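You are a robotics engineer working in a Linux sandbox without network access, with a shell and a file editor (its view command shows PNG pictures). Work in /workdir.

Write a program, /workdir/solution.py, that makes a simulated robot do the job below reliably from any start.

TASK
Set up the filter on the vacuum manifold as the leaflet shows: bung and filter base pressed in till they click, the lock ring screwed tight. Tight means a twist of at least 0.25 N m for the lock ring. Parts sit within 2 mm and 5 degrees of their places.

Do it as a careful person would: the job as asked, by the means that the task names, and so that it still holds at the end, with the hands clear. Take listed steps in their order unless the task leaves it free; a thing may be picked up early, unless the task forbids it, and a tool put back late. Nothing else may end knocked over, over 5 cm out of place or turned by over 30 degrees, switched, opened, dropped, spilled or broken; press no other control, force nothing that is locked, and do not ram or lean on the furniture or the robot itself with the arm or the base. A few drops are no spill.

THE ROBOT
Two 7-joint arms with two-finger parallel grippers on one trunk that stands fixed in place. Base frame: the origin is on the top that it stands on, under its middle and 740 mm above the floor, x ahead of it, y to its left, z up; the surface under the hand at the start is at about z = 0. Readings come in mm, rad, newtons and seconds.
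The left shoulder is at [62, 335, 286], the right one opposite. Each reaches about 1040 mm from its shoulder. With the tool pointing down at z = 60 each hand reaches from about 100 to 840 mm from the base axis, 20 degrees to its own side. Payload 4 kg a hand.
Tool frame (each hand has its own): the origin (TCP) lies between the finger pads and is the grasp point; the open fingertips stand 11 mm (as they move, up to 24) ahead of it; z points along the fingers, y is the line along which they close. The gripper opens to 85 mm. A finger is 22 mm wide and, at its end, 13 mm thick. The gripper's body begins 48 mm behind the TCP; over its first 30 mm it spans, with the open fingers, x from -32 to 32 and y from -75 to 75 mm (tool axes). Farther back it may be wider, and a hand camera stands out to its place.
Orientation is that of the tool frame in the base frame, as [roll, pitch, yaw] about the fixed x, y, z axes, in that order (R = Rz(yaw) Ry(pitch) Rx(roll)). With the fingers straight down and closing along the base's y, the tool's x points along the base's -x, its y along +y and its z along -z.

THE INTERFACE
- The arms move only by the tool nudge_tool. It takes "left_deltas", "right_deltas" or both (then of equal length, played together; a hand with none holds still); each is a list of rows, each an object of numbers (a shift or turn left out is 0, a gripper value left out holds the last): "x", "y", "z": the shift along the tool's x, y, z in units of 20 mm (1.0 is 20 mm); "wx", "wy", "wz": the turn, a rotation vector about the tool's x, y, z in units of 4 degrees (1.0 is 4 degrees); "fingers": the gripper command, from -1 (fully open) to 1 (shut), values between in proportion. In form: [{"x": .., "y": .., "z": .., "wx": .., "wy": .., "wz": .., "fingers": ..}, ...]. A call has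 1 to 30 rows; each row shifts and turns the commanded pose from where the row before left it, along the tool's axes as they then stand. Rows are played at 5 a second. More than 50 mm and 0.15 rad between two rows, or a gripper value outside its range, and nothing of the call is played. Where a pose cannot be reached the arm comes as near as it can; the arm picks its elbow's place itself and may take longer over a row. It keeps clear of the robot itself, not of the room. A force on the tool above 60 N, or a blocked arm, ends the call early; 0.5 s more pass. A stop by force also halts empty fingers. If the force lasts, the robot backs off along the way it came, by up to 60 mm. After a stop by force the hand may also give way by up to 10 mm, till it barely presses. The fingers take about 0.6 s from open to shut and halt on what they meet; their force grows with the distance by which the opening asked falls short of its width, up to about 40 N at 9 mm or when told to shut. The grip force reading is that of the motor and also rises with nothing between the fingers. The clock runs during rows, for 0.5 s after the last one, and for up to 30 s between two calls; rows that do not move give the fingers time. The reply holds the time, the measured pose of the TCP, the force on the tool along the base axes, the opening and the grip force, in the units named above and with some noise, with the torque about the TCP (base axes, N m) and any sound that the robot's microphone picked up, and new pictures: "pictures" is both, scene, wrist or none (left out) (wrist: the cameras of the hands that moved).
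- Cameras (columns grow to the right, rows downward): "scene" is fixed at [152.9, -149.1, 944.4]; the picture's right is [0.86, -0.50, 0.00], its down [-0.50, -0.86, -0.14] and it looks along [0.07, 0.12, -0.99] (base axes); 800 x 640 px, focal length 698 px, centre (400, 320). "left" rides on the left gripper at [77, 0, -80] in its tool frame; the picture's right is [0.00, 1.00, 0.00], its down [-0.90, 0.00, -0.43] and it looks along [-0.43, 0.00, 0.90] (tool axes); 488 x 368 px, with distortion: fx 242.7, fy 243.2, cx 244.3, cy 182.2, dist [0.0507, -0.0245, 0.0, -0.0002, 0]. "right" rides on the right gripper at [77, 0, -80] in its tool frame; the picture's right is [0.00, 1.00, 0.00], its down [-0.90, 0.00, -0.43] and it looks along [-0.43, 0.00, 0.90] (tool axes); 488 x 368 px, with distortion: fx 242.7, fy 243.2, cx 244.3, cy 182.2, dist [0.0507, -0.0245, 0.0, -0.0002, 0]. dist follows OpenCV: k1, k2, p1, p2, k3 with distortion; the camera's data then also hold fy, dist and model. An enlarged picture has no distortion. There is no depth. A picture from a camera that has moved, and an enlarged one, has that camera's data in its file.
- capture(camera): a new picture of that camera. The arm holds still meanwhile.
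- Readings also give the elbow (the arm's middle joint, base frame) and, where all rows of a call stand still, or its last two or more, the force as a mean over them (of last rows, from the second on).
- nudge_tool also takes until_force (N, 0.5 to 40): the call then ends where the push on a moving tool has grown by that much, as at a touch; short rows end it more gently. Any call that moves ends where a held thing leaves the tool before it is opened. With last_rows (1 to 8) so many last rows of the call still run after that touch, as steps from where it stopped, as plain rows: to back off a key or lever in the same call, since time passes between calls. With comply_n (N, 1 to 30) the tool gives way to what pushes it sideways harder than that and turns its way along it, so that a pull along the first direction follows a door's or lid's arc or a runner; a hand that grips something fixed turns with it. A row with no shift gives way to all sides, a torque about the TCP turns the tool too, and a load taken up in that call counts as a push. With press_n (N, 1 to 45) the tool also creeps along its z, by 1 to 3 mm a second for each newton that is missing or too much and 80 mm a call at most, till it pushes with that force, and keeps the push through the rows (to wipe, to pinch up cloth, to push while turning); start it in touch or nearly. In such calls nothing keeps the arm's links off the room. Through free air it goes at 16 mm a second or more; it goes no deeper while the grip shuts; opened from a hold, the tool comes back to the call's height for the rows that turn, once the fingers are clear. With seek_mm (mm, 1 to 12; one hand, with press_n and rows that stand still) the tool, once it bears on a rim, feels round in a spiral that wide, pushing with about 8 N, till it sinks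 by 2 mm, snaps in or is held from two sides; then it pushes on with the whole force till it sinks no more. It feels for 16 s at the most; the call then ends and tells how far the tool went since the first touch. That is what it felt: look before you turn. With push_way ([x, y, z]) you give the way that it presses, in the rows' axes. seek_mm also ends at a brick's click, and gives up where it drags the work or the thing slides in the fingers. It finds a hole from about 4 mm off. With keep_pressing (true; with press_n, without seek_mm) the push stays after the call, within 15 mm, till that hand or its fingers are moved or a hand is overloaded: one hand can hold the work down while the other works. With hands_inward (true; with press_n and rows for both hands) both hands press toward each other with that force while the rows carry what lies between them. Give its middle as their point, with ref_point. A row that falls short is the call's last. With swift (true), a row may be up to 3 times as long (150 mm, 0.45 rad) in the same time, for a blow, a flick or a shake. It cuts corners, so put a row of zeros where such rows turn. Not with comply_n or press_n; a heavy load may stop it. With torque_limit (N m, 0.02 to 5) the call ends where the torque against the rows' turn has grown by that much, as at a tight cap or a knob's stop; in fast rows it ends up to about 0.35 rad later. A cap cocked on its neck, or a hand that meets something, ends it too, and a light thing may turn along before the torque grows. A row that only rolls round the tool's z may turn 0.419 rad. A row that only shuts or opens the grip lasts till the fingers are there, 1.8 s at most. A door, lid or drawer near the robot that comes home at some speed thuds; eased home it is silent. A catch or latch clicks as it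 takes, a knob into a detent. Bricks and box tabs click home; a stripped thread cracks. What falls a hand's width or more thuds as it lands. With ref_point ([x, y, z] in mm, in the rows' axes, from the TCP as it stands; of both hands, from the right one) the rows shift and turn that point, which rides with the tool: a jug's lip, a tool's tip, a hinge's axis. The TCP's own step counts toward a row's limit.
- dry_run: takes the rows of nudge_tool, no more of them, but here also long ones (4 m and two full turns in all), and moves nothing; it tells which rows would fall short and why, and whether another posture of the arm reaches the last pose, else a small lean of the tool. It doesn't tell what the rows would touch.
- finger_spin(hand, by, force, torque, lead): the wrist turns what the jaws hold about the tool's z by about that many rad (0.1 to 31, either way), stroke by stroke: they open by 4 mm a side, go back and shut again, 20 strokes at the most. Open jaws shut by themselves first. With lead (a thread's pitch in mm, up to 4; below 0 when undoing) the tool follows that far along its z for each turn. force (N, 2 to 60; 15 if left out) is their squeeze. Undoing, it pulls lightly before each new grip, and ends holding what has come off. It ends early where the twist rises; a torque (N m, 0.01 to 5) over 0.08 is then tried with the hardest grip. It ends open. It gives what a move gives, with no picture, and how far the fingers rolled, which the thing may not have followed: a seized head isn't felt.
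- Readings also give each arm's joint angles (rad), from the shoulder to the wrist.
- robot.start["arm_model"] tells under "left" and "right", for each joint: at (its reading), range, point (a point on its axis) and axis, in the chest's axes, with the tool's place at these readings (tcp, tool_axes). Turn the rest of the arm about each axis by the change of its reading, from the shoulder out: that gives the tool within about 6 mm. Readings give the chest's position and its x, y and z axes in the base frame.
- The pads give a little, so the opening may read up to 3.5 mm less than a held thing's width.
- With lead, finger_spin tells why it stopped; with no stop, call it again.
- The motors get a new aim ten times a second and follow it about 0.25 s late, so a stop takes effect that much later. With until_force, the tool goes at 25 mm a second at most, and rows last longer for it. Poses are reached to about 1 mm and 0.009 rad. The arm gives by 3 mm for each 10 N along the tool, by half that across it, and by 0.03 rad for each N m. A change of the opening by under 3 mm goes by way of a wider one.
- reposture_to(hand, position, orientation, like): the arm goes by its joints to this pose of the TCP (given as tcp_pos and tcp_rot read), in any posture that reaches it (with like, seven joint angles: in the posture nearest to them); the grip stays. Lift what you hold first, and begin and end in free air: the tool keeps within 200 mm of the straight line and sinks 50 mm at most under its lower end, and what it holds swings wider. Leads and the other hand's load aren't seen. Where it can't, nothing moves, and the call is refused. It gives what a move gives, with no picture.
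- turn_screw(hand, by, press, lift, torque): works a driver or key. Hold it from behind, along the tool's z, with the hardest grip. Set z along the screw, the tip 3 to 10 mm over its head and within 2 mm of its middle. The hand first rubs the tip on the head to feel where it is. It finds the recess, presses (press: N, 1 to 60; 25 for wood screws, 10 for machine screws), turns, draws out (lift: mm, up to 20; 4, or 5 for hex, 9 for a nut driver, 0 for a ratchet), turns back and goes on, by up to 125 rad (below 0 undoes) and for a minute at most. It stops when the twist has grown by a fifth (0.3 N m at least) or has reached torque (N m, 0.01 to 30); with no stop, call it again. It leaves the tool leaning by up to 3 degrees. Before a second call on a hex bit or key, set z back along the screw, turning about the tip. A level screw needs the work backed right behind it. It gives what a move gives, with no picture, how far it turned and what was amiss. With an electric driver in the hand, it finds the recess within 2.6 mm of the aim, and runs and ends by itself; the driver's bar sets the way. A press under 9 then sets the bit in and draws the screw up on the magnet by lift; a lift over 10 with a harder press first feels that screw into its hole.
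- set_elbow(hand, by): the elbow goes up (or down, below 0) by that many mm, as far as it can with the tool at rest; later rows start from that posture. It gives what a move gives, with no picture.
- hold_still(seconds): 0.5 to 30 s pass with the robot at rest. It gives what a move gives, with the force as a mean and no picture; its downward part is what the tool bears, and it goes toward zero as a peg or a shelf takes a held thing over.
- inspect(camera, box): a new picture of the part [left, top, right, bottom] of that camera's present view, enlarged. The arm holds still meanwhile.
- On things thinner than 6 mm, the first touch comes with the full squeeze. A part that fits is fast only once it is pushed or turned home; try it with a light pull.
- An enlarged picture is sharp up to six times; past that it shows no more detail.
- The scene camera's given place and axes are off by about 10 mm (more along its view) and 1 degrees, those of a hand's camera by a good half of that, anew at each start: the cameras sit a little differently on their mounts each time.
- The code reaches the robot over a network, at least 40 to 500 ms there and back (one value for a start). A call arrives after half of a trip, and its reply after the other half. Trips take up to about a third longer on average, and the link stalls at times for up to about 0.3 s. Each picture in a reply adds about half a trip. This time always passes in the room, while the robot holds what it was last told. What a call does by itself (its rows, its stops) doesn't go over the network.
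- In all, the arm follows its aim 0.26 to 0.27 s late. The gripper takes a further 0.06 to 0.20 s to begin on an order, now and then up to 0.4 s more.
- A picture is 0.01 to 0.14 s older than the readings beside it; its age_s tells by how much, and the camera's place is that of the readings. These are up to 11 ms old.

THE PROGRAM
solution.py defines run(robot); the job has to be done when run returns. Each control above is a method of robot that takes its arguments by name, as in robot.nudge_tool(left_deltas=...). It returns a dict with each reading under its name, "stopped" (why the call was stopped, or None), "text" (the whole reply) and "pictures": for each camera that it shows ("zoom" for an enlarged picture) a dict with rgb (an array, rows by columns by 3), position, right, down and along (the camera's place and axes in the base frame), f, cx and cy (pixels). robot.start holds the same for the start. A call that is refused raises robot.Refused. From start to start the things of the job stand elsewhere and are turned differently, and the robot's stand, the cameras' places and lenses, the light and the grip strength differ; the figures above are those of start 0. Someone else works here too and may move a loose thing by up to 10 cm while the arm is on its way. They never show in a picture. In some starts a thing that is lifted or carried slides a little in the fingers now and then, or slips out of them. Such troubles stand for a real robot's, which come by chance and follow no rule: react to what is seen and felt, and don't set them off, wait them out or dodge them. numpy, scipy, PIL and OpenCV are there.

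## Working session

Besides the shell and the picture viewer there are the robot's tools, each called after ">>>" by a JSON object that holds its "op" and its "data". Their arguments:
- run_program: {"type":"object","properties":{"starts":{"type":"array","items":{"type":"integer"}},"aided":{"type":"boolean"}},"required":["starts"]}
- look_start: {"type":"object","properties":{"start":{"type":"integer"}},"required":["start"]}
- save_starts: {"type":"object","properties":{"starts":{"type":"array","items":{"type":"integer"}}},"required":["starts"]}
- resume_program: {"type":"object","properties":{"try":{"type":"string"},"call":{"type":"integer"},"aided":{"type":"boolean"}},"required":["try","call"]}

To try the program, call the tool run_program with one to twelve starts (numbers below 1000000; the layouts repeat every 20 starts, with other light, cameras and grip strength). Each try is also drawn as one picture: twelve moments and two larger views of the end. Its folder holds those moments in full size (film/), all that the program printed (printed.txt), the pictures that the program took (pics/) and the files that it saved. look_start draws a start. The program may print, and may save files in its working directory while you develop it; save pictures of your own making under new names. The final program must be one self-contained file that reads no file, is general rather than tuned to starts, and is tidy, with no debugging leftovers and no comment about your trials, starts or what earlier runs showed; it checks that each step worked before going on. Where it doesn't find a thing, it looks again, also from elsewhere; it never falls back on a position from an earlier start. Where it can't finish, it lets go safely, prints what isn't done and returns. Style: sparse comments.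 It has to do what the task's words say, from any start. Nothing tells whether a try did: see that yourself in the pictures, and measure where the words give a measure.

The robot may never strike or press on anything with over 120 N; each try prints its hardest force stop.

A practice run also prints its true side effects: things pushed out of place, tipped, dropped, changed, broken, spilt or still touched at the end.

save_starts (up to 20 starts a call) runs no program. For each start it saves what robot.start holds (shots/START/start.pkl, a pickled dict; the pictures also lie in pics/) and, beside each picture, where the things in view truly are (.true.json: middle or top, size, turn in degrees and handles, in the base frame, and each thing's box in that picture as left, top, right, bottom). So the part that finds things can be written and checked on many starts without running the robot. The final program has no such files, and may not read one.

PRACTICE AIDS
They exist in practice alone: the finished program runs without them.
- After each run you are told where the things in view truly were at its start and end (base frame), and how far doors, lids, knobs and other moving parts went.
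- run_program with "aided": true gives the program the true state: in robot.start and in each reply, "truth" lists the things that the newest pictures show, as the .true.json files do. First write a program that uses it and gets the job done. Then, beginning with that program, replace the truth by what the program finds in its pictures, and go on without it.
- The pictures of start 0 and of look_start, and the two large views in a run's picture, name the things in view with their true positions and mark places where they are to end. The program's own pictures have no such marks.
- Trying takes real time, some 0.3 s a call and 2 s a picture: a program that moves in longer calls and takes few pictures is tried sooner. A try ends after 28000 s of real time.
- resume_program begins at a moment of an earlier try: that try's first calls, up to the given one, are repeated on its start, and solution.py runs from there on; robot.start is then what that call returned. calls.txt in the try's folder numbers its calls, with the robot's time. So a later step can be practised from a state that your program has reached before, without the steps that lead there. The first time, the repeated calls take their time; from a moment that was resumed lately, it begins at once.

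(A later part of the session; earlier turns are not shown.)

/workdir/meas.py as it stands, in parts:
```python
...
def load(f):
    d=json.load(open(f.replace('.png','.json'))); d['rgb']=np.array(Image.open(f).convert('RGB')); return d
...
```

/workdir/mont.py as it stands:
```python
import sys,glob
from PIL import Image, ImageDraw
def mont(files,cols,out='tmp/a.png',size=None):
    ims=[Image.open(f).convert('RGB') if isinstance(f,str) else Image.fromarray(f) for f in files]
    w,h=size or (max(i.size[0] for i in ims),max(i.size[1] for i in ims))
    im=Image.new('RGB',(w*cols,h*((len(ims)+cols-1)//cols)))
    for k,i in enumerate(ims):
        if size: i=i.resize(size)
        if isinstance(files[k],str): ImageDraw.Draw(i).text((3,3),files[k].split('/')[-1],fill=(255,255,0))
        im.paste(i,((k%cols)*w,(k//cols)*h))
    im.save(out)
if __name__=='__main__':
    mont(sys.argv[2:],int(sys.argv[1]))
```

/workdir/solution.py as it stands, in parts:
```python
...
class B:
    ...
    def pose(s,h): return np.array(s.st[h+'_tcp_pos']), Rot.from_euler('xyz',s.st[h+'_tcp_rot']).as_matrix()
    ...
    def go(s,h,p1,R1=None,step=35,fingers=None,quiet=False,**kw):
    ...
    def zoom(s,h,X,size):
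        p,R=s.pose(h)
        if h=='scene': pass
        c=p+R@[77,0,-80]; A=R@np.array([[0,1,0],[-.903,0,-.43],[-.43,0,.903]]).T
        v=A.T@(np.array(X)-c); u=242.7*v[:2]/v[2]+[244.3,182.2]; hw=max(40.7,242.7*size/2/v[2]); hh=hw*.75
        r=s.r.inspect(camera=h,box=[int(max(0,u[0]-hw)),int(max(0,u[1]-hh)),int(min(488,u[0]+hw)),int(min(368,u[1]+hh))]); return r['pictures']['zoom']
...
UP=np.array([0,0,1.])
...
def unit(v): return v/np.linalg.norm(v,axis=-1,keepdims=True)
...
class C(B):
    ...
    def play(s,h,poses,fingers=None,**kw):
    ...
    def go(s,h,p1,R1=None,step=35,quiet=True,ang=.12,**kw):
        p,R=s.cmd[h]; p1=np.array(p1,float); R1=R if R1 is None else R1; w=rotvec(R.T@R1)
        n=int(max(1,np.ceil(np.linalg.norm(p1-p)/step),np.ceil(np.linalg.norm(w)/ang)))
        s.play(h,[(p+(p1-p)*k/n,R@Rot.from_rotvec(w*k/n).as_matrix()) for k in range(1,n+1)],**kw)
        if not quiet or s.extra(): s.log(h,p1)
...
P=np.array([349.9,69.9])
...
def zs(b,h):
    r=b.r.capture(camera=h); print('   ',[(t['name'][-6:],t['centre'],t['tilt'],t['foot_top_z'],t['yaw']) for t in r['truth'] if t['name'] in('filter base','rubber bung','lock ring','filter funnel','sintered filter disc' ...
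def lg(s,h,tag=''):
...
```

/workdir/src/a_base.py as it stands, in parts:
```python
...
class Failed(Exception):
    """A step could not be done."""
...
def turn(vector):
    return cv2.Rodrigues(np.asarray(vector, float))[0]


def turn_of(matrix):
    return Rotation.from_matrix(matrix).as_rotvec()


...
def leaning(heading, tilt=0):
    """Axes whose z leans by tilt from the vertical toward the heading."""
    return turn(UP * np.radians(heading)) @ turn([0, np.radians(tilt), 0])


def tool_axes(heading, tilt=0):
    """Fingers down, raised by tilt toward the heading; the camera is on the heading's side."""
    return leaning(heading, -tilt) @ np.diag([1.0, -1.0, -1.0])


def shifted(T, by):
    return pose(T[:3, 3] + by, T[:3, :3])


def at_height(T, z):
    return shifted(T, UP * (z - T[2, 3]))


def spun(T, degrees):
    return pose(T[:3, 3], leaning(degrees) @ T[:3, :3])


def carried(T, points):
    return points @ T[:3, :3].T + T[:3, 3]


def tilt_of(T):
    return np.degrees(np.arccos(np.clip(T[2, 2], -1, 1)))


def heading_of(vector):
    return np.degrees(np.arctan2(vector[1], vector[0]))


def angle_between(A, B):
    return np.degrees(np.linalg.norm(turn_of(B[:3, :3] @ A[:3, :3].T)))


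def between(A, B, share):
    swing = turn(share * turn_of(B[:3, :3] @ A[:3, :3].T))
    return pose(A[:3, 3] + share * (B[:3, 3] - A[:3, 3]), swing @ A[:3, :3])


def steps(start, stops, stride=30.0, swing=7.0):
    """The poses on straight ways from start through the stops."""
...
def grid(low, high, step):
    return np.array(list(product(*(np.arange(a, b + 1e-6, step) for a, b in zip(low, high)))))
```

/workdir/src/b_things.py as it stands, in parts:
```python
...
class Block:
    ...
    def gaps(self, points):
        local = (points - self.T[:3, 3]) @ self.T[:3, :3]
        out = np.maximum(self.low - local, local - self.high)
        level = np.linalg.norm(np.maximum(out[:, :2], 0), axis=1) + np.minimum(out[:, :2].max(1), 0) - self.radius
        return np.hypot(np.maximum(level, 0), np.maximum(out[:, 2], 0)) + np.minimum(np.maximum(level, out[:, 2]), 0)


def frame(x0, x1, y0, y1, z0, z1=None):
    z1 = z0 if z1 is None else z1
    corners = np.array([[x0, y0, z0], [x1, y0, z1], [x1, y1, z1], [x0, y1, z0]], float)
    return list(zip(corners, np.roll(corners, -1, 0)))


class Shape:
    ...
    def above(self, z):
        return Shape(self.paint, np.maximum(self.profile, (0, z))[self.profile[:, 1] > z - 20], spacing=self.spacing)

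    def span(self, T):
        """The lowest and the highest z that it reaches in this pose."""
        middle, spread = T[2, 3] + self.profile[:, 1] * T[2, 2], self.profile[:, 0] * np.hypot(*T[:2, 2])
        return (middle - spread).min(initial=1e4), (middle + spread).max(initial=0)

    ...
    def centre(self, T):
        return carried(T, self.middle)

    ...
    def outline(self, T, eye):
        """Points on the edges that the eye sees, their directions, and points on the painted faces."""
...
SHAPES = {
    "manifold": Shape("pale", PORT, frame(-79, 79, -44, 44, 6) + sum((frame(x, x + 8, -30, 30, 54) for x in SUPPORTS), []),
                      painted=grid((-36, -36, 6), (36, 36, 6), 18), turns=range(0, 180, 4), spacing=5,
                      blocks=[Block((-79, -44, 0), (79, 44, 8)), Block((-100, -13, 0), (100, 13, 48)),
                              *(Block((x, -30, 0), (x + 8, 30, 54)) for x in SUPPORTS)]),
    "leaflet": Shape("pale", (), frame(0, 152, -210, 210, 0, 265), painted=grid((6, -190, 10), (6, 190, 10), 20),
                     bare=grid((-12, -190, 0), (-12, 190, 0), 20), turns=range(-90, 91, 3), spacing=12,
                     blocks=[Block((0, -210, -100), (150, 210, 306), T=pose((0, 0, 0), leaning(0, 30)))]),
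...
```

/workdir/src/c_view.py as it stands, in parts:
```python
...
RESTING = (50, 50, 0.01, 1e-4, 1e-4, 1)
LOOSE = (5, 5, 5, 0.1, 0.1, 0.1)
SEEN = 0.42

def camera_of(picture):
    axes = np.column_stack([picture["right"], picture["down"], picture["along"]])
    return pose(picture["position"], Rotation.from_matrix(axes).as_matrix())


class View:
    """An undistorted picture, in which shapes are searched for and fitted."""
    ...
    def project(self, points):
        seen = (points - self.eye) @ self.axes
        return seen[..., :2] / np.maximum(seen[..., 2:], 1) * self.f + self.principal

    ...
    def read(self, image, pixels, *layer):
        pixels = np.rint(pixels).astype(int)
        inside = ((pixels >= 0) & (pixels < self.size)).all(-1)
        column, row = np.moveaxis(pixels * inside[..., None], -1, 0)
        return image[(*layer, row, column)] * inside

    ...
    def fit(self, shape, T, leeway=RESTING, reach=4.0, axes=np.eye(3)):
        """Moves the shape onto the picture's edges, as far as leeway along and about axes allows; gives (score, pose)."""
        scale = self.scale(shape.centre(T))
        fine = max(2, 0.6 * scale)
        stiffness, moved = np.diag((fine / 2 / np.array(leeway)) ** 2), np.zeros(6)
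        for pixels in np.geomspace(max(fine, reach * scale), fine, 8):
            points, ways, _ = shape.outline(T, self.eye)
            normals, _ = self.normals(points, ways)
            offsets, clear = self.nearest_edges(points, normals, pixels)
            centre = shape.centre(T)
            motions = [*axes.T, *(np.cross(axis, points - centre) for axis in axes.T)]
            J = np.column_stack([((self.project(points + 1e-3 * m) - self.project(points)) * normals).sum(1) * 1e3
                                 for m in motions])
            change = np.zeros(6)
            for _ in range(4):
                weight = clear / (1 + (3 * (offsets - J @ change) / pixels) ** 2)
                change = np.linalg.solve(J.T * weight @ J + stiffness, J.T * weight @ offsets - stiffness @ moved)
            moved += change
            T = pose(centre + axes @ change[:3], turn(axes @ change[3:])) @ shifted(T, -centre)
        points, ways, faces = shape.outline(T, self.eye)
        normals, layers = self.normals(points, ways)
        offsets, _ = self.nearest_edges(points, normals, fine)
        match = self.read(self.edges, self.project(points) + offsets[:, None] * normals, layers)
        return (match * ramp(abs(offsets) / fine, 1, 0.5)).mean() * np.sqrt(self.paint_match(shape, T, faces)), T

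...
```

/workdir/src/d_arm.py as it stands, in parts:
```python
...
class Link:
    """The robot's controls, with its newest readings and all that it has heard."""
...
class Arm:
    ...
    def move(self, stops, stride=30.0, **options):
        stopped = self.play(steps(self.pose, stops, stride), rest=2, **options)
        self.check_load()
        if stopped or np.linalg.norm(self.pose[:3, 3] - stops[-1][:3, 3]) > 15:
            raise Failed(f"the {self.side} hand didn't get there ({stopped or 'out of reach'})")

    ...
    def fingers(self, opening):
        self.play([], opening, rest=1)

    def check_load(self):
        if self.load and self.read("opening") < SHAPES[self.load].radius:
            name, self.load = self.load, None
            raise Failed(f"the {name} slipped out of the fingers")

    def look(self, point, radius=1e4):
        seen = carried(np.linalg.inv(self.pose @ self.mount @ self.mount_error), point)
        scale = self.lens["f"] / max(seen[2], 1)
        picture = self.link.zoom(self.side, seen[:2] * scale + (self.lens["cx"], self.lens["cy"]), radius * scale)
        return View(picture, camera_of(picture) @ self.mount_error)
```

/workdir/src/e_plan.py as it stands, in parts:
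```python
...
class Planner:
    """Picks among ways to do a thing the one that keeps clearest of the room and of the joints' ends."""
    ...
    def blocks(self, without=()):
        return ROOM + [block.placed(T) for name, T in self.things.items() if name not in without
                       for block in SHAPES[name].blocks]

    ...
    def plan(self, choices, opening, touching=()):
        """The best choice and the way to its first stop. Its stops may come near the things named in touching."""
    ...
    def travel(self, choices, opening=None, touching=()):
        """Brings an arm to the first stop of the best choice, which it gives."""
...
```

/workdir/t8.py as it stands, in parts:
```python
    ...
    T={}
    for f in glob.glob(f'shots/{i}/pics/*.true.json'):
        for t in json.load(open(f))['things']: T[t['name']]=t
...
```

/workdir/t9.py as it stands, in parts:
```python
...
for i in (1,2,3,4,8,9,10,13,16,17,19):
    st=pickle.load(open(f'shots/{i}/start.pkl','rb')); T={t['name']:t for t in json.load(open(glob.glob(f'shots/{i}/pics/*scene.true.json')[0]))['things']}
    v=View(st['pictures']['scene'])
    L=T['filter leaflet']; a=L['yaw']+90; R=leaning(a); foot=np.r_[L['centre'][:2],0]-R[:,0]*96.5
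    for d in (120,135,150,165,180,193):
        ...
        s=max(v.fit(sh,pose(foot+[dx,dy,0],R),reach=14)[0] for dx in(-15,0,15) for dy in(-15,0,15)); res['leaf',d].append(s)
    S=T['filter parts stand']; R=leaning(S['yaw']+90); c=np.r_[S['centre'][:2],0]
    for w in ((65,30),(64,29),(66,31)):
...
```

```bash
cd /workdir && python3 - <<'E'
s=open('src/c_view.py').read()
s=s.replace('''        stiffness, moved = np.diag((fine / 2 / np.array(leeway)) ** 2), np.zeros(6)
''','''        stiffness, moved = np.diag((fine / np.array(leeway)) ** 2), np.zeros(6)
''').replace('''                weight = clear / (1 + (3 * (offsets - J @ change) / pixels) ** 2)
''','''                weight = 100 / len(points) * clear / (1 + (3 * (offsets - J @ change) / pixels) ** 2)
''').replace("SEEN = 0.42","SEEN, SURE = 0.4, 0.6")
open('src/c_view.py','w').write(s)
E
cat > src/f_job.py <<'E'


# ---------------------------------------------------------------- the job

BENCH = np.array([(-20, -360), (600, 380)])
STATIONS = grid((140, -200), (400, 260), 230)
HEADINGS = range(0, 360, 15)
# Turns of the hand, and the port's place in the tool frame, for finding how a hand's camera sits.
SIGHTS = [(0, (20, 0, 190)), (-80, (20, 50, 170)), (-80, (0, -15, 70)), (0, (-20, 10, 55)), (80, (5, 10, 70)),
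          (80, (25, -55, 170))]
PECKS = [np.zeros(3)] + [leaning(a)[:, 0] * r for r, n in ((0.7, 6), (1.4, 10)) for a in np.arange(n) * 360 / n]
STROKE = 45.0


def best_of(fits):
    return max(fits, key=lambda fit: fit[0])


class Job:
    def __init__(self, robot):
        self.link = Link(robot)
        self.arms = [Arm(self.link, side) for side in ("left", "right")]
        self.things, self.stack, self.scene_error = {}, [], np.zeros(3)
        self.planner = Planner(self.arms, self.things)
        self.travel = self.planner.travel
        self.axis, self.tight, self.heard_before = None, False, 0

    # Finding things

    def park(self, arm):
        place = (300, 430 * arm.outward, 420)
        if np.linalg.norm(arm.pose[:3, 3] - place) > 20:
            self.travel([Choice(arm, [pose(place, tool_axes(h * arm.outward))]) for h in (-90, -60, -30, 0)], 85)

    def loose(self):
        return [name for name in PARTS if name not in self.stack]

    def notice(self, view, names, area, wanted=None):
        """Looks for the things over the area; gives the names of those that it sees."""
        seen = []
        for name in names:
            shape = SHAPES[name]
            step = 1.2 * shape.spacing
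            spots = grid(*area, step)
            if name != "leaflet" and "leaflet" in self.things:
                local = carried(np.linalg.inv(self.things["leaflet"]), np.pad(spots, ((0, 0), (0, 1))))
                spots = spots[(local[:, 0] < -5) | (abs(local[:, 1]) > 220)]
            fit = view.fit(shape, self.things[name], reach=6) if name in self.things else (0, None)
            floors = PARTS[name].floors if name in PARTS else (0,)
            for tilts in (shape.tilts[:2], shape.tilts[2:]):
                if tilts and len(spots) and (fit[0] < SURE or name == wanted):
                    fit = best_of([fit, view.search(shape, spots, step, floors, tilts)])
            if fit[0] > SEEN:
                self.things[name] = fit[1]
                seen.append(name)
        return seen

    def survey(self, names):
        for arm in self.arms:
            self.park(arm)
        picture = self.link.zoom("scene")
        return self.notice(View(picture, shifted(camera_of(picture), -self.scene_error)), names, BENCH)

    def look_for(self, name, choices=()):
        """Brings a hand over the thing: by one of the choices or else from place to place; gives that arm."""
        names = [name] + [n for n in self.loose() + ["stand"] if n != name and name in PARTS]
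        last = self.things[name][:2, 3] if name in self.things else STATIONS.mean(0)
        for spot in [None] * bool(choices) + sorted(STATIONS, key=lambda s: np.linalg.norm(s - last)):
            if spot is not None:
                arm = self.arms[int(spot[1] < 0)]
                self.park(self.arms[int(spot[1] >= 0)])
                choices = [Choice(arm, [pose((*spot, 290), tool_axes(h))]) for h in HEADINGS[::2]]
            arm = self.travel(choices, 85).arm
            under = at_height(arm.pose @ pose((15, 0, 0)), 0)[:3, 3]
            if name in self.notice(arm.look(under), names, under[:2] + [[-170], [170]], name):
                return arm
            self.things.pop(name, None)
        raise Failed(f"the {name} is nowhere to be seen")

    def find_port(self):
        """Finds the port, and by it how the cameras really sit."""
        for arm in self.arms:
            arm.move([shifted(arm.pose, UP * 60)], opening=85)
        from_scene = "manifold" in self.survey(["leaflet", "manifold"])
        if not from_scene:
            self.look_for("manifold")
        first_guess = self.things["manifold"][:3, 3]
        port, sights = first_guess + UP * PORT_TOP, []
        for arm, other in (self.arms, self.arms[::-1]):
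            self.park(other)
            ahead = heading_of(port - arm.points[1])
            for swing, place in SIGHTS:
                self.travel([Choice(arm, [pose(port, tool_axes(ahead + swing + more)) @ pose(-np.array(place))], abs(more))
                             for more in (0, -20, 20, -40, 40)])
                if not sights:
                    if not self.notice(arm.look(port, 150), ["manifold"], port[:2] + [[-60], [60]], "manifold"):
                        self.look_for("manifold")
                    port = self.things["manifold"][:3, 3] + UP * PORT_TOP
                view = arm.look(port, 45)
                score, T = view.search(SHAPES["port"], grid(port[:2] - 18, port[:2] + 18, 1.5), 1.5)
                if T is not None:
                    score, T = view.fit(SHAPES["port"], T, (50, 50, 10, 1e-4, 1e-4, 1), reach=1.5)
                if score > SEEN:
                    sights.append((arm, arm.pose, unit(T[:3, 3] + UP * PORT_TOP - view.eye) @ view.axes))
                    port, misses = self.adjust_cameras(port, sights)
            if not sights or sum(s[0] is arm and miss < 0.6 for s, miss in zip(sights, misses)) < 4:
                raise Failed(f"the {arm.side} hand doesn't see the port well")
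        self.axis = port * (1, 1, 0)
        self.things["port"], self.things["manifold"] = pose(self.axis), pose(self.axis, self.things["manifold"][:3, :3])
        self.scene_error = (first_guess - self.axis) * from_scene
        if "leaflet" in self.things:
            self.things["leaflet"] = shifted(self.things["leaflet"], -self.scene_error)

    def adjust_cameras(self, port, sights):
        """Sets the cameras' mount errors so that all lines of sight meet in the port; gives it and how far each misses."""
        def misses(x):
            for arm, error in zip(self.arms, x[2:].reshape(2, 6)):
                arm.mount_error = pose(4 * error[:3], turn(0.007 * error[3:]))
            seen = [(carried(np.linalg.inv(T @ arm.mount @ arm.mount_error), np.r_[x[:2], PORT_TOP]), way)
                    for arm, T, way in sights]
            return np.array([np.cross(point, way) for point, way in seen])

        x = least_squares(lambda x: np.r_[misses(x).ravel() / 0.1, x[2:]], np.r_[port[:2], np.zeros(12)],
                          loss="soft_l1", f_scale=2).x
        return np.r_[x[:2], PORT_TOP], np.linalg.norm(misses(x), axis=1)

    # Handling parts

    def grips(self, name, arms):
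        """The choices for taking the part as it lies, each with a stop over it and the grip."""
        T, part = self.things[name], PARTS[name]
        tilt, along = tilt_of(T), heading_of(T[:3, 2])
        if tilt < 45:
            grips = [pose(carried(T, UP * (part.hold - 20)) + UP * 20, tool_axes(h)) for h in HEADINGS]
        else:
            leans = (product(HEADINGS[::2], (-30, -45, 45, 60)) if tilt > 135 else
                     [(along, -30), (along, -45), (along + 180, 45), (along + 180, 60)])
            point = carried(T, UP * part.waists[int(tilt > 135)])
            grips = [pose(point, tool_axes(*lean)) @ pose(UP * -15) for lean in leans]
        return [Choice(arm, [at_height(G, SHAPES[name].span(T)[1] + 48), G]) for G in grips for arm in arms]

    def near_stack(self, name):
        on_stack = np.linalg.norm(self.things[name][:2, 3] - self.axis[:2]) < 20
        return [name] + ["port", *self.stack] * int(on_stack)

    def take(self, name):
        shape = SHAPES[name]
        opening = 2 * shape.radius + 14
        self.survey(["stand"] + self.loose())
        choices = []
        if name in self.things:
            arm, (_, G), _ = self.planner.plan(self.grips(name, self.arms), opening, self.near_stack(name))[0]
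            over = at_height(pose(shape.centre(self.things[name])), 250)[:3, 3]
            choices = [Choice(arm, [pose(over, tool_axes(h))], angle_between(G, tool_axes(h)) / 5) for h in HEADINGS]
        arm = self.look_for(name, choices)
        stops = self.travel(self.grips(name, [arm]), opening, self.near_stack(name)).stops
        expected = self.things[name]
        score, T = arm.look(shape.centre(expected), np.hypot(shape.radius, shape.height / 2) + 10).fit(shape, expected)
        if score < SEEN:
            raise Failed(f"the {name} is no longer where it was")
        self.things[name] = T
        over, G = (T @ np.linalg.inv(expected) @ stop for stop in stops)
        for share in (0.3, 0.8, 1, 1):
            arm.move([between(over, G, share)], stride=5, until_force=5)
        arm.fingers(0)
        if not 1.4 * shape.radius < arm.read("opening") < 2 * shape.radius + 3:
            arm.fingers(opening)
            raise Failed(f"the fingers missed the {name}")
        held = np.linalg.inv(arm.pose) @ T
        arm.load, arm.grip = name, pose(held[:3, 3] * (1, 0, 1), turn([0, np.arctan2(held[0, 2], held[2, 2]), 0]))
        del self.things[name]
        arm.move([shifted(arm.pose, UP * 15)], stride=5)
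        arm.move([shifted(arm.pose, UP * 70)])
        return arm

    def gauge_grip(self, arm):
        """Looks how the part now sits in the fingers."""
        shape, T = SHAPES[arm.load], arm.pose @ arm.grip
        view = arm.look(shape.centre(T), np.hypot(shape.radius, shape.height / 2) + 15)
        score, T = best_of(view.fit(shape, shifted(T, UP * -slid), (2, 0.1, 2, 1e-3, 0.05, 1e-3), axes=arm.pose[:3, :3])
                           for slid in (0, 4, 8, 12))
        if score > SEEN:
            arm.grip = np.linalg.inv(arm.pose) @ T

    def holding(self, arm, foot, spin=0, along=UP):
        """The hand's pose that puts the held part's foot there, with its axis turned the shortest way to along."""
        axes = (arm.pose @ arm.grip)[:3, :3]
        swing = unit(np.cross(axes[:, 2], along)) * np.arccos(np.clip(axes[:, 2] @ along, -1, 1))
        return pose(foot, leaning(spin) @ turn(swing) @ axes) @ np.linalg.inv(arm.grip)

    def let_go(self, arm, push=0.0):
        """Takes the load off the part, opens and goes up."""
        name, arm.load = arm.load, None
        self.things[name] = arm.pose @ arm.grip
        arm.shift(np.r_[0.3 * arm.force[:2], 0.3 * max(push, 0)])
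        arm.fingers(2 * SHAPES[name].radius + 12)
        arm.move([at_height(arm.pose, max(arm.pose[2, 3], SHAPES[name].span(self.things[name])[1]) + 45)], stride=15)

    def put_down(self, arm):
        """Sets the held part on a free spot, a quarter turn nearer to upright if it isn't."""
        shape = SHAPES[arm.load]
        self.gauge_grip(arm)
        along = UP if tilt_of(arm.pose @ arm.grip) < 135 else -unit(arm.pose[:3, 2] * (1, 1, 0))
        spots = np.pad(grid((140, -220), (460, 220), 20), ((0, 0), (0, 1)))
        room = np.min([block.gaps(spots + UP * 5) for block in self.planner.blocks()[1:]], axis=0)
        choices = []
        for _ in range(5):
            spot = spots[(np.minimum(room, 130) - np.linalg.norm(spots - (arm.pose[:3, 3] * (1, 1, 0)), axis=1) / 10).argmax()]
            for spin in HEADINGS[::2]:
                G = self.holding(arm, spot, spin, along)
                G = shifted(G, spot - shape.centre(G @ arm.grip) * (1, 1, 0) - UP * shape.span(G @ arm.grip)[0])
                choices.append(Choice(arm, [shifted(G, UP * 90), G], 0.2 * max(110 - room[(spots == spot).all(1)][0], 0)))
            room[np.linalg.norm(spots - spot, axis=1) < 70] = 0
        G = self.travel(choices).stops[-1]
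        for gap in (15, 5):
            arm.move([shifted(G, UP * gap)], stride=5, until_force=4)
        self.sink(arm, G[2, 3] - 6, lambda: 1.5)
        self.let_go(arm)

    def sink(self, arm, z, limit):
        """Lowers the hand toward z, giving way sideways, till it pushes with limit(); gives that push."""
        tare, force, touching = arm.force, np.zeros(3), False
        for _ in range(60):
            left = arm.pose[2, 3] - z
            if left < 0.2 or force[2] > limit():
                break
            give = 0.25 * force[:2] * (np.linalg.norm(force[:2]) > 0.6)
            if touching or left < 4:
                stopped = arm.shift(np.r_[give, -0.7])
            else:
                stopped = arm.shift(np.r_[give, -min(left - 3.5, 12)], stride=1, until_force=2.5)
            arm.check_load()
            force = arm.force - tare
            touching = stopped or force[2] > 1
        return force[2]

    def put_on(self, arm):
        name = arm.load
        part = PARTS[name]
        # The ring is let go a little over its thread, where the palm comes near the funnel's rim.
        foot = self.axis + UP * (part.seat + 9.5 * (name == "ring"))
        homes = [self.holding(arm, foot, spin) for spin in HEADINGS]
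        self.travel([Choice(arm, [shifted(G, UP * (part.entry + 45)), G]) for G in homes], touching=["port", *self.stack])
        heard = len(self.link.sounds)
        for k, peck in enumerate(PECKS):
            if k % 6 == 0:
                arm.move([self.holding(arm, foot + UP * (part.entry + 45))], stride=10)
                self.gauge_grip(arm)
            home = self.holding(arm, foot + peck)
            for gap in (20, 11, 6, 3.5, 2)[3 * bool(k % 6):]:
                arm.move([shifted(home, UP * (part.entry + gap))], stride=5, until_force=3)

            def entered():
                return arm.pose[2, 3] - home[2, 3] < part.entry - 2.2

            push = self.sink(arm, home[2, 3] - 1.5 - 3 * part.clicks, lambda: 8 if entered() and part.clicks else 3.5)
            if entered() and arm.pose[2, 3] - home[2, 3] < 3 and (not part.clicks or "snap" in self.link.sounds[heard:]):
                break
            arm.move([shifted(home, UP * (part.entry + 6))], stride=3)
        else:
            raise Failed(f"the {name} doesn't go on")
        self.let_go(arm, push)
        if not self.sits(arm, name, part.seat):
            raise Failed(f"the {name} doesn't sit right")
        self.stack.append(name)

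    def sits(self, arm, name, z):
        """Looks whether the part stands straight on the stack, with its foot at z."""
        top = max(SHAPES[n].span(self.things[n])[1] for n in [name] + self.stack)
        self.travel([Choice(arm, [pose(self.axis + UP * (top + 45), tool_axes(h)) @ pose((45, 0, 0))]) for h in HEADINGS], 85)
        shape = SHAPES[name].above(PARTS[name].hidden)
        view = arm.look(self.axis + UP * (z + (shape.height + PARTS[name].hidden) / 2), 50)
        score, T = best_of(view.fit(shape, pose(self.axis + UP * (z + more)), (0.4, 0.4, 5, 0.03, 0.03, 1e-3))
                           for more in (0, 4, 8))
        if score > SEEN:
            self.things[name] = T
        return score > SEEN and abs(T[2, 3] - z) < 1.8 and tilt_of(T) < 4

    def add_part(self):
        arm = self.take(self.loose()[0])
        tilt = tilt_of(arm.pose @ arm.grip)
        # The base would hardly stay standing on its stem, so it goes from lying straight into the bung.
        if tilt < 45 or (tilt < 135 and arm.load == "base"):
            self.put_on(arm)
        else:
            self.put_down(arm)

    # Screwing

    def from_side(self, heading, tilt, z, back=0.0):
        return pose(self.axis + UP * z - leaning(heading)[:, 0] * back, tool_axes(heading, tilt))

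    def side_grips(self, arms, tilts, z, back=0.0, swing=0.0):
        grips = [(self.from_side(h, tilt, z, back), abs(tilt - tilts[0])) for h in range(0, 360, 10) for tilt in tilts]
        return [Choice(arm, [G @ pose(UP * -75), G, spun(G, -swing)], cost) for G, cost in grips for arm in arms]

    def reach_in(self, choices, opening):
        arm, stops, _ = self.travel(choices, opening, ["port", *self.stack])
        for share in (0.4, 0.8, 1, 1):
            arm.move([between(*stops[:2], share)], stride=5, until_force=5)
        return arm, stops[1]

    def back_out(self, arm, opening):
        arm.fingers(opening)
        arm.move([arm.pose @ pose(UP * -75)], stride=10)

    def twist(self, arm, holder):
        """The twist between the two hands, about the stack."""
        return (arm.read("moment")[2] - holder.read("moment")[2]) / 2

    def screw(self, arm, holder, start):
        """Turns the ring stroke by stroke, gently till it binds and then by degrees till it is tight."""
        z, binding = self.things["ring"][2, 3], False
        for _ in range(45):
            arm.move([at_height(start, z + 20)], opening=66)
            arm.move([at_height(start, z + 20)])
            arm.fingers(0 if binding else 53)
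            if not 50 < arm.read("opening") < 61:
                raise Failed("the fingers missed the ring")
            if binding:
                for _ in range(20):
                    arm.play([spun(arm.pose, -1)], rest=3)
                    if self.twist(arm, holder) > TWIST:
                        arm.play([], rest=3)
                        if self.twist(arm, holder) > TWIST - 0.04:
                            return
                binding = False
            else:
                before, fall = arm.pose, PITCH * STROKE / 360
                binding = arm.play(steps(before, [shifted(spun(before, -STROKE), UP * -fall)], swing=2.5), torque_limit=0.18)
                binding = binding or self.twist(arm, holder) > 0.18
                z = max(z - fall * angle_between(before, arm.pose) / STROKE, RING_HOME)
            arm.fingers(66)
        raise Failed("the ring doesn't get tight")

    def tighten(self):
        """One hand holds the base, which would turn along, while the other screws the ring down."""
        for arm in self.arms:
            self.park(arm)
        strokes = self.side_grips(self.arms, (65, 57), self.things["ring"][2, 3] + 20, swing=STROKE)
        arm = self.planner.plan(strokes, 70, ["port", *self.stack])[0].arm
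        holder, _ = self.reach_in(self.side_grips([a for a in self.arms if a is not arm], (70, 63), 93), 64)
        try:
            holder.fingers(0)
            if not 42 < holder.read("opening") < 51:
                raise Failed("the fingers missed the base")
            _, start = self.reach_in([c for c in strokes if c.arm is arm], 72)
            try:
                self.screw(arm, holder, start)
            finally:
                self.back_out(arm, 72)
            self.park(arm)
            holder.shift(UP * 0)
            holder.shift(UP * 0.3 * self.sink(holder, holder.pose[2, 3] - 8, lambda: 8))
        finally:
            self.back_out(holder, 64)
        self.tight = self.sits(holder, "ring", RING_HOME)
        if not self.tight:
            raise Failed("the ring isn't down on its thread")

    def latched(self):
        """A latch snaps as it takes and pops as it lets go."""
        return self.link.sounds.count("snap") - self.link.sounds.count("pop") >= 2

    def click_bung(self):
        """Pinches the bung's head under the base, eases it up and presses it in again."""
        arm, grip = self.reach_in(self.side_grips(self.arms, (60,), 80, back=24), 46)
        try:
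            arm.fingers(0)
            if not 29 < arm.read("opening") < 36:
                raise Failed("the fingers missed the bung")
            arm.shift(UP * 3, stride=1)
            push = self.sink(arm, grip[2, 3] - 6, lambda: 6)
            arm.shift(np.r_[0.3 * arm.force[:2], 0.2 * push])
        finally:
            self.back_out(arm, 46)
        if not self.latched():
            raise Failed("the bung didn't click")

    # The order of things

    def clear_hands(self):
        for arm in self.arms:
            if arm.load:
                self.put_down(arm)
            self.park(arm)

    def next_step(self):
        if self.axis is None:
            return self.find_port
        if self.loose():
            return self.add_part
        if not self.tight:
            return self.tighten
        return None if self.latched() else self.click_bung

    def do(self):
        troubles = 0
        for _ in range(40):
            step = self.next_step()
            try:
                self.clear_hands()
                if step is None:
                    break
                step()
            except (Failed, self.link.robot.Refused) as trouble:
                print(f"Trouble: {trouble}.")
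                troubles += 1
                if troubles > 10:
                    break
        undone = ([f"the {name} isn't on" for name in self.loose()] + ["the ring isn't tight"] * (not self.tight)
                  + ["the bung or the base isn't clicked in"] * (not self.latched()))
        print("Not done: " + "; ".join(undone) + "." if undone else "The filter is set up.")


def run(robot):
    Job(robot).do()
E
cat > dev.py <<'E'


# ---- dev
import time, pickle, sys
np.set_printoptions(precision=2, suppress=True, linewidth=200)
NM={'bung':'rubber bung','base':'filter base','disc':'sintered filter disc','funnel':'filter funnel','ring':'lock ring','stand':'filter parts stand','leaflet':'filter leaflet'}
DEV={'n':0,'job':None,'truth':{},'pic':0}
def LOG(*a):
    j=DEV['job']; open('log.txt','a').write(f"[{DEV['n']} {j.link.reading['time'] if j else 0:.0f}s cpu{time.process_time():.0f}] "+' '.join(map(str,a))+'\n')
_call=Link.call
def call(self,control,**k):
    DEV['n']+=1
    try: r=_call(self,control,**k)
    except self.robot.Refused as e: LOG('REFUSED',control,e); raise
    ex=[l[:150] for l in r['text'].split('\n') if not l.startswith(('time','left_','right_','chest','left joints','right joints','hardest','stops so','truth','taken'))]
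    if ex and control!='inspect': LOG('   !',ex)
    if control=='inspect': DEV['pic']+=1
    for t in r.get('truth',[]) or []: DEV['truth'][t['name']]=t
    return r
Link.call=call
def tru(name):
    t=DEV['truth'].get(NM.get(name)); return (t['centre'],t['tilt']) if t else ''
_vi=View.__init__
def vi(self,picture,camera): _vi(self,picture,camera); self.id=DEV['n']; self.rgb=picture['rgb']; self.camera=camera; self.picture=picture; self.last=None
View.__init__=vi
def snap(v,items,tag):
    im=np.ascontiguousarray(np.asarray(v.rgb)[...,::-1]).copy()
    for sh,T in items:
        if T is None: continue
        for u in v.project(sh.outline(T,v.eye)[0]): cv2.circle(im,tuple(np.rint(u).astype(int).tolist()),1,(255,0,255),-1)
    cv2.imwrite(f'v{v.id:04d}_{tag}.jpg',im)
    pickle.dump((v.camera,[T for _,T in items],DEV['truth'],[(a.pose,a.grip) for a in DEV['job'].arms]),open(f'v{v.id:04d}_{tag}.pkl','wb'))
def nameof(shape): return next((n for n,s in SHAPES.items() if s is shape or (s.paint==shape.paint and s.height==shape.height and n in PARTS)),'?')
_fit=View.fit; _search=View.search
def search(self,shape,*a,**k):
    DEV['quiet']=True; t=time.process_time(); r=_search(self,shape,*a,**k); DEV['quiet']=False; n=nameof(shape)
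    if r[0]>0.2: LOG(f'   search {n} {r[0]:.2f}',shape.centre(r[1]),f'tilt {tilt_of(r[1]):.0f} {time.process_time()-t:.1f}s',tru(n))
    return r
def fit(self,shape,T,leeway=RESTING,*a,**k):
    r=_fit(self,shape,T,leeway,*a,**k); n=nameof(shape)
    if not DEV.get('quiet'):
        if r[0]>0.2: LOG(f'   fit {n} {r[0]:.2f}',shape.centre(r[1]),'moved',shape.centre(r[1])-shape.centre(T),f'tilt {tilt_of(r[1]):.1f}',tru(n))
        if not DEV.get('noticing') and (self.last is None or r[0]>self.last): self.last=r[0]; snap(self,[(shape,r[1])],n)
    return r
View.search=search; View.fit=fit
_notice=Job.notice
def notice(self,view,names,*a,**k):
    DEV['noticing']=True; r=_notice(self,view,names,*a,**k); DEV['noticing']=False
    LOG('  noticed',r); snap(view,[(SHAPES[n],self.things[n]) for n in r],'notice'); return r
Job.notice=notice
def wrap(cls,name,show=None):
    f=getattr(cls,name)
    def g(self,*a,**k):
        if show is None: LOG(name,*[x.side if isinstance(x,Arm) else x for x in a if isinstance(x,(Arm,str))])
        t=time.process_time()
        try: r=f(self,*a,**k)
        except Failed as e: LOG('FAILED in',name,e); raise
        if show: LOG(' ',name,show(self,r,*a),f'{time.process_time()-t:.1f}s')
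        return r
    setattr(cls,name,g)
for n in('find_port','take','put_on','put_down','tighten','click_bung','let_go','screw','back_out'): wrap(Job,n)
def desc(T): return f"{T[:3,3].round(0)} h{heading_of(np.cross(T[:3,1],-UP)):.0f} t{np.degrees(np.arcsin(np.clip(T[2,0],-1,1))):.0f}"
wrap(Planner,'plan',lambda s,r,*a:f"{r[0].arm.side} {desc(r[0].stops[0])} way {['J' if isinstance(w,Posture) else round(w[2,3]) for w in r[1]]} from q {r[0].arm.read('joint angles')}")
wrap(Job,'adjust_cameras',lambda s,r,*a:f"{r[0]} miss {r[1]} "+' '.join(f"{x.mount_error[:3,3]} {np.degrees(turn_of(x.mount_error[:3,:3]))}" for x in s.arms))
wrap(Job,'sits',lambda s,r,arm,n,z:f"{n} {r} {s.things[n][:3,3]-s.axis-UP*z} tilt {tilt_of(s.things[n]):.1f}")
wrap(Job,'sink',lambda s,r,arm,z,l:f"push {r:.1f} at {arm.pose[:3,3]} over {arm.pose[2,3]-z:.1f} F {arm.force}"+(f" foot-axis {(arm.pose@arm.grip)[:3,3]-s.axis}" if arm.load else ''))
_gg=Job.gauge_grip
def gg(self,arm):
    a=arm.grip; _gg(self,arm); LOG('  gauge',arm.load,'foot',a[:3,3],'->',arm.grip[:3,3],f'turned {angle_between(a,arm.grip):.1f}')
Job.gauge_grip=gg
wrap(Arm,'fingers',lambda s,r,o:f"{s.side} {o:.0f} -> {s.read('opening')} {s.read('grasp_force')} at {s.pose[:3,3]} F {s.force}")
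_tw=Job.twist
def tw(self,arm,holder):
    r=_tw(self,arm,holder); LOG(f'   twist {r:.2f}',arm.read('moment'),holder.read('moment'),desc(arm.pose),arm.force,holder.read('force')); return r
Job.twist=tw
_shift=Arm.shift
def shift(self,by,*a,**k):
    r=_shift(self,by,*a,**k); LOG('     shift',np.array(by),'->',self.pose[:3,3],self.force,'STOP' if r else ''); return r
Arm.shift=shift
_ns=Job.next_step
def ns(self):
    pickle.dump((self.things,self.stack,self.scene_error,self.axis,self.tight,self.link.sounds,[(a.mount,a.mount_error,a.load,a.grip) for a in self.arms]),open(f"state{DEV['n']:04d}.pkl",'wb'))
    LOG('=== step; stack',self.stack,self.link.sounds); return _ns(self)
Job.next_step=ns
def run(robot):
    j=Job(robot); DEV['job']=j
    if RESUME:
        DEV['n']=RESUME[0]; st=pickle.loads(RESUME[1]); j.things.update(st[0]); j.stack,j.scene_error,j.axis,j.tight,j.link.sounds=st[1:6]
        for a,s in zip(j.arms,st[6]): a.mount,a.mount_error,a.load,a.grip=s
    try: j.do()
    finally: print('sounds',j.link.sounds,'calls',DEV['n'],'pics',DEV['pic'],'cpu',round(time.process_time()),'time',j.link.reading['time'])
E
cat > build.py <<'E'
import sys,glob
s=''.join(open(f).read() for f in sorted(glob.glob('src/*.py')))
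if len(sys.argv)>1:
    s+=open('dev.py').read()
    if len(sys.argv)>2:
        f=glob.glob(f'runs/{sys.argv[2]}*/state{int(sys.argv[3]):04d}.pkl')[0]; s+=f"RESUME=({sys.argv[3]},{open(f,'rb').read()!r})\n"
    else: s+="RESUME=None\n"
open('solution.py','w').write(s); compile(s,'solution.py','exec')
E
cat > tv.py <<'E'
import pickle,json,glob,time,sys
exec(''.join(open(f).read() for f in sorted(glob.glob('src/*.py'))))
from mont import mont
np.set_printoptions(precision=2,suppress=True,linewidth=200)
NM={'bung':'rubber bung','base':'filter base','disc':'sintered filter disc','funnel':'filter funnel','ring':'lock ring','stand':'filter parts stand','leaflet':'filter leaflet'}
def draw(v,rgb,items,k=1):
    im=cv2.resize(np.ascontiguousarray(rgb),None,fx=k,fy=k,interpolation=cv2.INTER_CUBIC)
    for n,T in items:
        if T is None: continue
        for u in v.project((SHAPES[n] if isinstance(n,str) else n).outline(T,v.eye)[0]): cv2.circle(im,tuple(np.rint((u+.5)*k-.5).astype(int).tolist()),1 if k>1 else 0,(255,0,255),-1)
    return im
def loadpic(f):
    d=json.load(open(f.replace('.png','.json'))); d['rgb']=cv2.imread(f)[...,::-1]; return d
def start(i):
    st=pickle.load(open(f'shots/{i}/start.pkl','rb')); T={}
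    for f in glob.glob(f'shots/{i}/pics/*.true.json'):
        for t in json.load(open(f))['things']: T[t['name']]=t
    return st,T
E
cat > t7.py <<'E'
from tv import *
class R: pass
for i in map(int,sys.argv[1:]):
    st,T=start(i); r=R(); r.start=st; j=Job(r); p=st['pictures']['scene']; v=View(p,camera_of(p)); out=''
    for n in ['leaflet','manifold','stand',*PARTS]:
        t=time.time(); j.notice(v,[n],BENCH); P=j.things.get(n)
        if P is None: out+=f' {n} NONE'; continue
        c=SHAPES[n].centre(P)+(P[:3,0]*96.5 if n=='leaflet' else 0)
        e=c[:2]-T[NM[n]]['centre'][:2] if n in NM else c[:2]
        out+=f' {n} {v.fit(SHAPES[n],P)[0]:.2f} {np.round(e).astype(int)}{"" if tilt_of(P)<1 else " T%d"%tilt_of(P)} ({time.time()-t:.0f}s)'
    print(i,out,flush=True); pickle.dump(j.things,open(f'tmp/things{i}.pkl','wb'))
E
export OMP_NUM_THREADS=1; (python3 t7.py 0 1 2 3 4 5 6 7 8 9 > tmp/o1 2>&1 & python3 t7.py 10 11 12 13 14 15 16 17 18 19 > tmp/o2 2>&1; wait); cat tmp/o1 tmp/o2
```

```text
0  leaflet NONE manifold 0.66 [336 -54] (13s) stand 0.82 [-16 -20] (5s) bung 0.79 [-16 -24] (1s) base 0.86 [-10 -17] (2s) disc 0.73 [ -5 -21] (1s) funnel 0.56 [ 159 -367] T92 (29s) ring 0.84 [ -9 -27] (0s)
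1  leaflet 0.65 [-16 -14] (2s) manifold 0.59 [335  58] (9s) stand 0.82 [-15 -11] (4s) bung 0.81 [-14 -10] (1s) base 0.84 [-11  -9] (2s) disc 0.77 [ -3 -24] (0s) funnel 0.63 [-12 -13] (2s) ring 0.59 [-13  -9] (1s)
2  leaflet 0.47 [-2  2] (3s) manifold 0.62 [346 -28] (9s) stand 0.81 [-2  2] (3s) bung 0.82 [-2  0] (1s) base 0.79 [-2  1] (1s) disc 0.75 [ 10 -17] (0s) funnel 0.70 [-4 -1] (2s) ring 0.86 [-2 -2] (1s)
3  leaflet 0.45 [ 4 -6] (2s) manifold 0.66 [351  68] (9s) stand 0.76 [ 1 -2] (5s) bung 0.82 [ 2 -1] (1s) base 0.79 [ 0 -1] (2s) disc 0.75 [10 -4] (1s) funnel 0.65 [ 3 -2] (2s) ring 0.82 [ 2 -1] (0s)
4  leaflet 0.61 [-6 -3] (2s) manifold 0.60 [292 118] (11s) stand 0.82 [-8 -2] (5s) bung 0.73 [-7 -2] (1s) base 0.83 [-7 -2] (2s) disc 0.79 [  4 -11] (0s) funnel 0.63 [-7 -1] (2s) ring 0.80 [-8 -1] (1s)
5  leaflet 0.62 [-3 16] (2s) manifold 0.62 [292 101] (10s) stand 0.84 [-2 15] (4s) bung 0.74 [-5 16] (1s) base 0.63 [-4 17] T179 (2s) disc 0.73 [4 2] (0s) funnel 0.66 [-4 13] (2s) ring 0.86 [-5 15] (0s)
6  leaflet 0.67 [12  5] (2s) manifold 0.48 [253 -19] (9s) stand 0.81 [ 3 10] (4s) bung 0.80 [ 8 15] (0s) base 0.80 [ 6 10] (2s) disc 0.75 [13 -6] (0s) funnel 0.55 [ 4 16] (18s) ring 0.82 [ 8 12] (1s)
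7  leaflet NONE manifold 0.46 [383  76] (11s) stand 0.82 [34  5] (4s) bung 0.84 [32  6] (1s) base 0.74 [32  6] (2s) disc 0.76 [46 -1] (1s) funnel 0.63 [32  7] (2s) ring 0.76 [36  5] (1s)
8  leaflet NONE manifold 0.57 [347  76] (9s) stand 0.79 [-2  7] (4s) bung 0.77 [-3  6] (1s) base 0.74 [-3  7] (2s) disc 0.78 [8 2] (1s) funnel 0.63 [-1  6] (2s) ring 0.82 [-2  6] (1s)
9  leaflet 0.40 [  9 -49] (2s) manifold 0.50 [348 -58] (11s) stand 0.81 [  1 -35] (5s) bung 0.76 [  0 -28] (1s) base 0.67 [  3 -35] (3s) disc 0.74 [ 20 -71] (1s) funnel NONE ring 0.81 [  0 -31] (1s)
10  leaflet 0.65 [-4  1] (2s) manifold 0.50 [337  73] (11s) stand 0.81 [-11   2] (4s) bung 0.76 [-11   6] (1s) base 0.73 [-8 10] (2s) disc 0.79 [19 13] (0s) funnel 0.64 [-3 13] (2s) ring 0.79 [-9  5] (1s)
11  leaflet 0.51 [-10   1] (2s) manifold 0.59 [338 -33] (9s) stand 0.79 [-9 -3] (5s) bung 0.85 [-13  -3] (1s) base 0.79 [-11  -1] (2s) disc 0.73 [  2 -17] (0s) funnel 0.69 [-10  -2] (2s) ring 0.87 [-11  -6] (0s)
12  leaflet NONE manifold 0.44 [350 -28] (12s) stand 0.85 [4 0] (4s) bung 0.77 [0 5] (1s) base 0.76 [-1 -2] (2s) disc 0.77 [16 -3] (0s) funnel 0.66 [4 2] (2s) ring 0.91 [ 2 -3] (0s)
13  leaflet 0.44 [12  1] (2s) manifold 0.46 [356  66] (10s) stand 0.80 [ 9 -4] (4s) bung 0.80 [ 6 -2] (1s) base 0.72 [ 6 -5] (1s) disc 0.75 [ 21 -15] (0s) funnel 0.66 [ 9 -2] (2s) ring 0.90 [ 7 -4] (0s)
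14  leaflet 0.40 [24 10] (2s) manifold 0.54 [368  72] (8s) stand 0.81 [21  2] (3s) bung 0.84 [19  2] (1s) base 0.81 [19  2] (1s) disc 0.77 [39 -9] (0s) funnel 0.64 [19  2] (2s) ring 0.81 [21  3] (1s)
15  leaflet 0.55 [-11  10] (2s) manifold 0.61 [337 -23] (11s) stand 0.74 [-13   8] (5s) bung 0.82 [-12   9] (0s) base 0.78 [-12   7] (2s) disc 0.78 [-4  1] (0s) funnel 0.66 [-12   9] (2s) ring 0.84 [-13   8] (1s)
16  leaflet 0.60 [-29  -1] (3s) manifold 0.61 [318  67] (9s) stand 0.80 [-28  -3] (4s) bung 0.83 [-31  -5] (1s) base 0.71 [-28  -4] (2s) disc 0.79 [-13 -12] (0s) funnel 0.66 [-31  -3] (2s) ring 0.77 [-30  -2] (0s)
17  leaflet 0.65 [25 23] (2s) manifold 0.47 [368  91] (8s) stand 0.84 [24 21] (3s) bung 0.76 [17 20] (1s) base 0.81 [21 18] (1s) disc 0.77 [38 19] (0s) funnel 0.64 [20 25] (1s) ring 0.85 [18 16] (0s)
18  leaflet 0.79 [-9  4] (2s) manifold 0.59 [338  77] (7s) stand 0.81 [-13   6] (4s) bung 0.80 [-9 11] (1s) base 0.77 [-11  10] (1s) disc 0.78 [-1 -5] (0s) funnel 0.64 [-7  9] (2s) ring 0.84 [-15   8] (0s)
19  leaflet 0.48 [  0 -16] (2s) manifold 0.70 [298   4] (9s) stand 0.76 [ -1 -17] (4s) bung 0.77 [ -1 -17] (1s) base 0.85 [ -2 -17] (2s) disc 0.83 [  7 -24] (1s) funnel 0.65 [  0 -17] (3s) ring 0.87 [  0 -17] (1s)
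```

```bash
cd /workdir && python3 - <<'E'
s=open('src/b_things.py').read()
s=s.replace('''frame(0, 152, -210, 210, 0, 265), painted=grid((6, -190, 10), (6, 190, 10), 20),''','''[frame(0, 57.5, -210, 210, 0, 100)[k] for k in (0, 2, 3)],
                     painted=grid((6, -190, 10), (6, 190, 10), 20),''').replace("turns=range(-90, 91, 3), spacing=12","turns=range(-90, 91, 3), spacing=8")
open('src/b_things.py','w').write(s)
E
python3 build.py dev && cat > t10.py <<'E'
from tv import *
class R: pass
for i in range(20):
    st,T=start(i); r=R(); r.start=st; j=Job(r); p=st['pictures']['scene']; v=View(p,camera_of(p)); n='leaflet'
    s,P=v.search(SHAPES[n],grid(*BENCH,9.6),9.6); print(i,round(s,2),(P[:3,3]+P[:3,0]*96.5)[:2]-T[NM[n]]['centre'][:2],round(heading_of(P[:3,0])-90-T[NM[n]]['yaw']),end=' | ')
E
OMP_NUM_THREADS=1 python3 t10.py
```

```text
0 0.58 [-17.39 -16.69] 1 | 1 0.9 [-12.37 -15.5 ] 0 | 2 0.84 [-2.1   1.64] 1 | 3 0.79 [ 4.46 -4.84] 0 | 4 0.85 [-5.09 -2.09] 0 | 5 0.83 [-1.72 15.65] 0 | 6 0.94 [11.37 13.98] -1 | 7 0.63 [41.51 22.6 ] 0 | 8 0.76 [ 0.99 -0.98] 0 | 9 0.51 [  7.22 -46.62] 0 | 10 0.93 [-3.66 12.  ] 0 | 11 0.76 [-9.56  0.57] 1 | 12 0.59 [  6.32 -22.41] 0 | 13 0.81 [11.99  1.07] 0 | 14 0.82 [24.29  6.79] 0 | 15 0.83 [-10.47  10.12] 0 | 16 0.95 [-28.65  -0.61] 1 | 17 0.91 [24.98 30.82] 1 | 18 0.9 [-9.   4.4] -1 | 19 0.89 [  0.3  -16.24] 0 | 
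```

>>> {"op": "run_program", "data": {"starts": [36], "aided": true}}

```text
start 36: the program ran to its end; ended at 983 s after 331 calls; force stops 0; side effects: none; picture: runs/033_start36/film.png
truly, at the start (base frame, mm): sintered filter disc middle [312.0, -151.0, 42.0], turned -64.0 degrees; filter funnel middle [344.0, 217.0, 43.0], turned -66.0 degrees; rubber bung middle [208.0, 183.0, 15.0], turned -78.0 degrees; filter base middle [246.0, 10.0, 36.0], turned -27.0 degrees; lock ring middle [428.0, 13.0, 11.0], turned 68.0 degrees; filter parts stand middle [343.0, -136.0, 19.0], turned -64.0 degrees; clear case cover middle [422.0, 465.0, 52.0], turned -90.0 degrees; test vial middle [295.0, 420.0, 31.0], turned -90.0 degrees; filter leaflet middle [588.0, 73.0, 133.0], turned -91.0 degrees; black vial cap middle [235.0, 420.0, 7.0], turned -90.0 degrees; test vial middle [295.0, 490.0, 31.0], turned -90.0 degrees; black vial cap middle [235.0, 490.0, 7.0], turned -90.0 degrees; test vial middle [295.0, 560.0, 31.0], turned -90.0 degrees
truly, at the end (base frame, mm): sintered filter disc middle [350.0, 70.0, 126.0], turned -34.0 degrees; filter funnel middle [349.0, 70.0, 169.0], turned -66.0 degrees; rubber bung middle [350.0, 70.0, 63.0], turned -113.0 degrees; filter base middle [350.0, 70.0, 90.0], turned -57.0 degrees; lock ring middle [350.0, 70.0, 135.0], turned 84.0 degrees; filter leaflet middle [588.0, 73.0, 133.0], turned -91.0 degrees; filter parts stand middle [343.0, -136.0, 19.0], turned -64.0 degrees; test vial middle [295.0, 420.0, 31.0], turned -90.0 degrees; clear case cover middle [422.0, 465.0, 52.0], turned -90.0 degrees; black vial cap middle [235.0, 420.0, 7.0], turned -90.0 degrees; test vial middle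 [295.0, 490.0, 31.0], turned -90.0 degrees; black vial cap middle [235.0, 490.0, 7.0], turned -90.0 degrees
Trouble: the bung is no longer where it was.
Trouble: there is no free way for the hand.
Trouble: there is no free way for the hand.
Trouble: there is no free way for the hand.
Trouble: there is no free way for the hand.
Trouble: there is no free way for the hand.
Trouble: there is no free way for the hand.
Trouble: there is no free way for the hand.
Trouble: there is no free way for the hand.
Trouble: there is no free way for the hand.
Trouble: there is no free way for the hand.
Not done: the ring isn't tight; the bung or the base isn't clicked in.
sounds ['snap', 'snap', 'pop'] calls 331 pics 42 cpu 312 time 982.5
```

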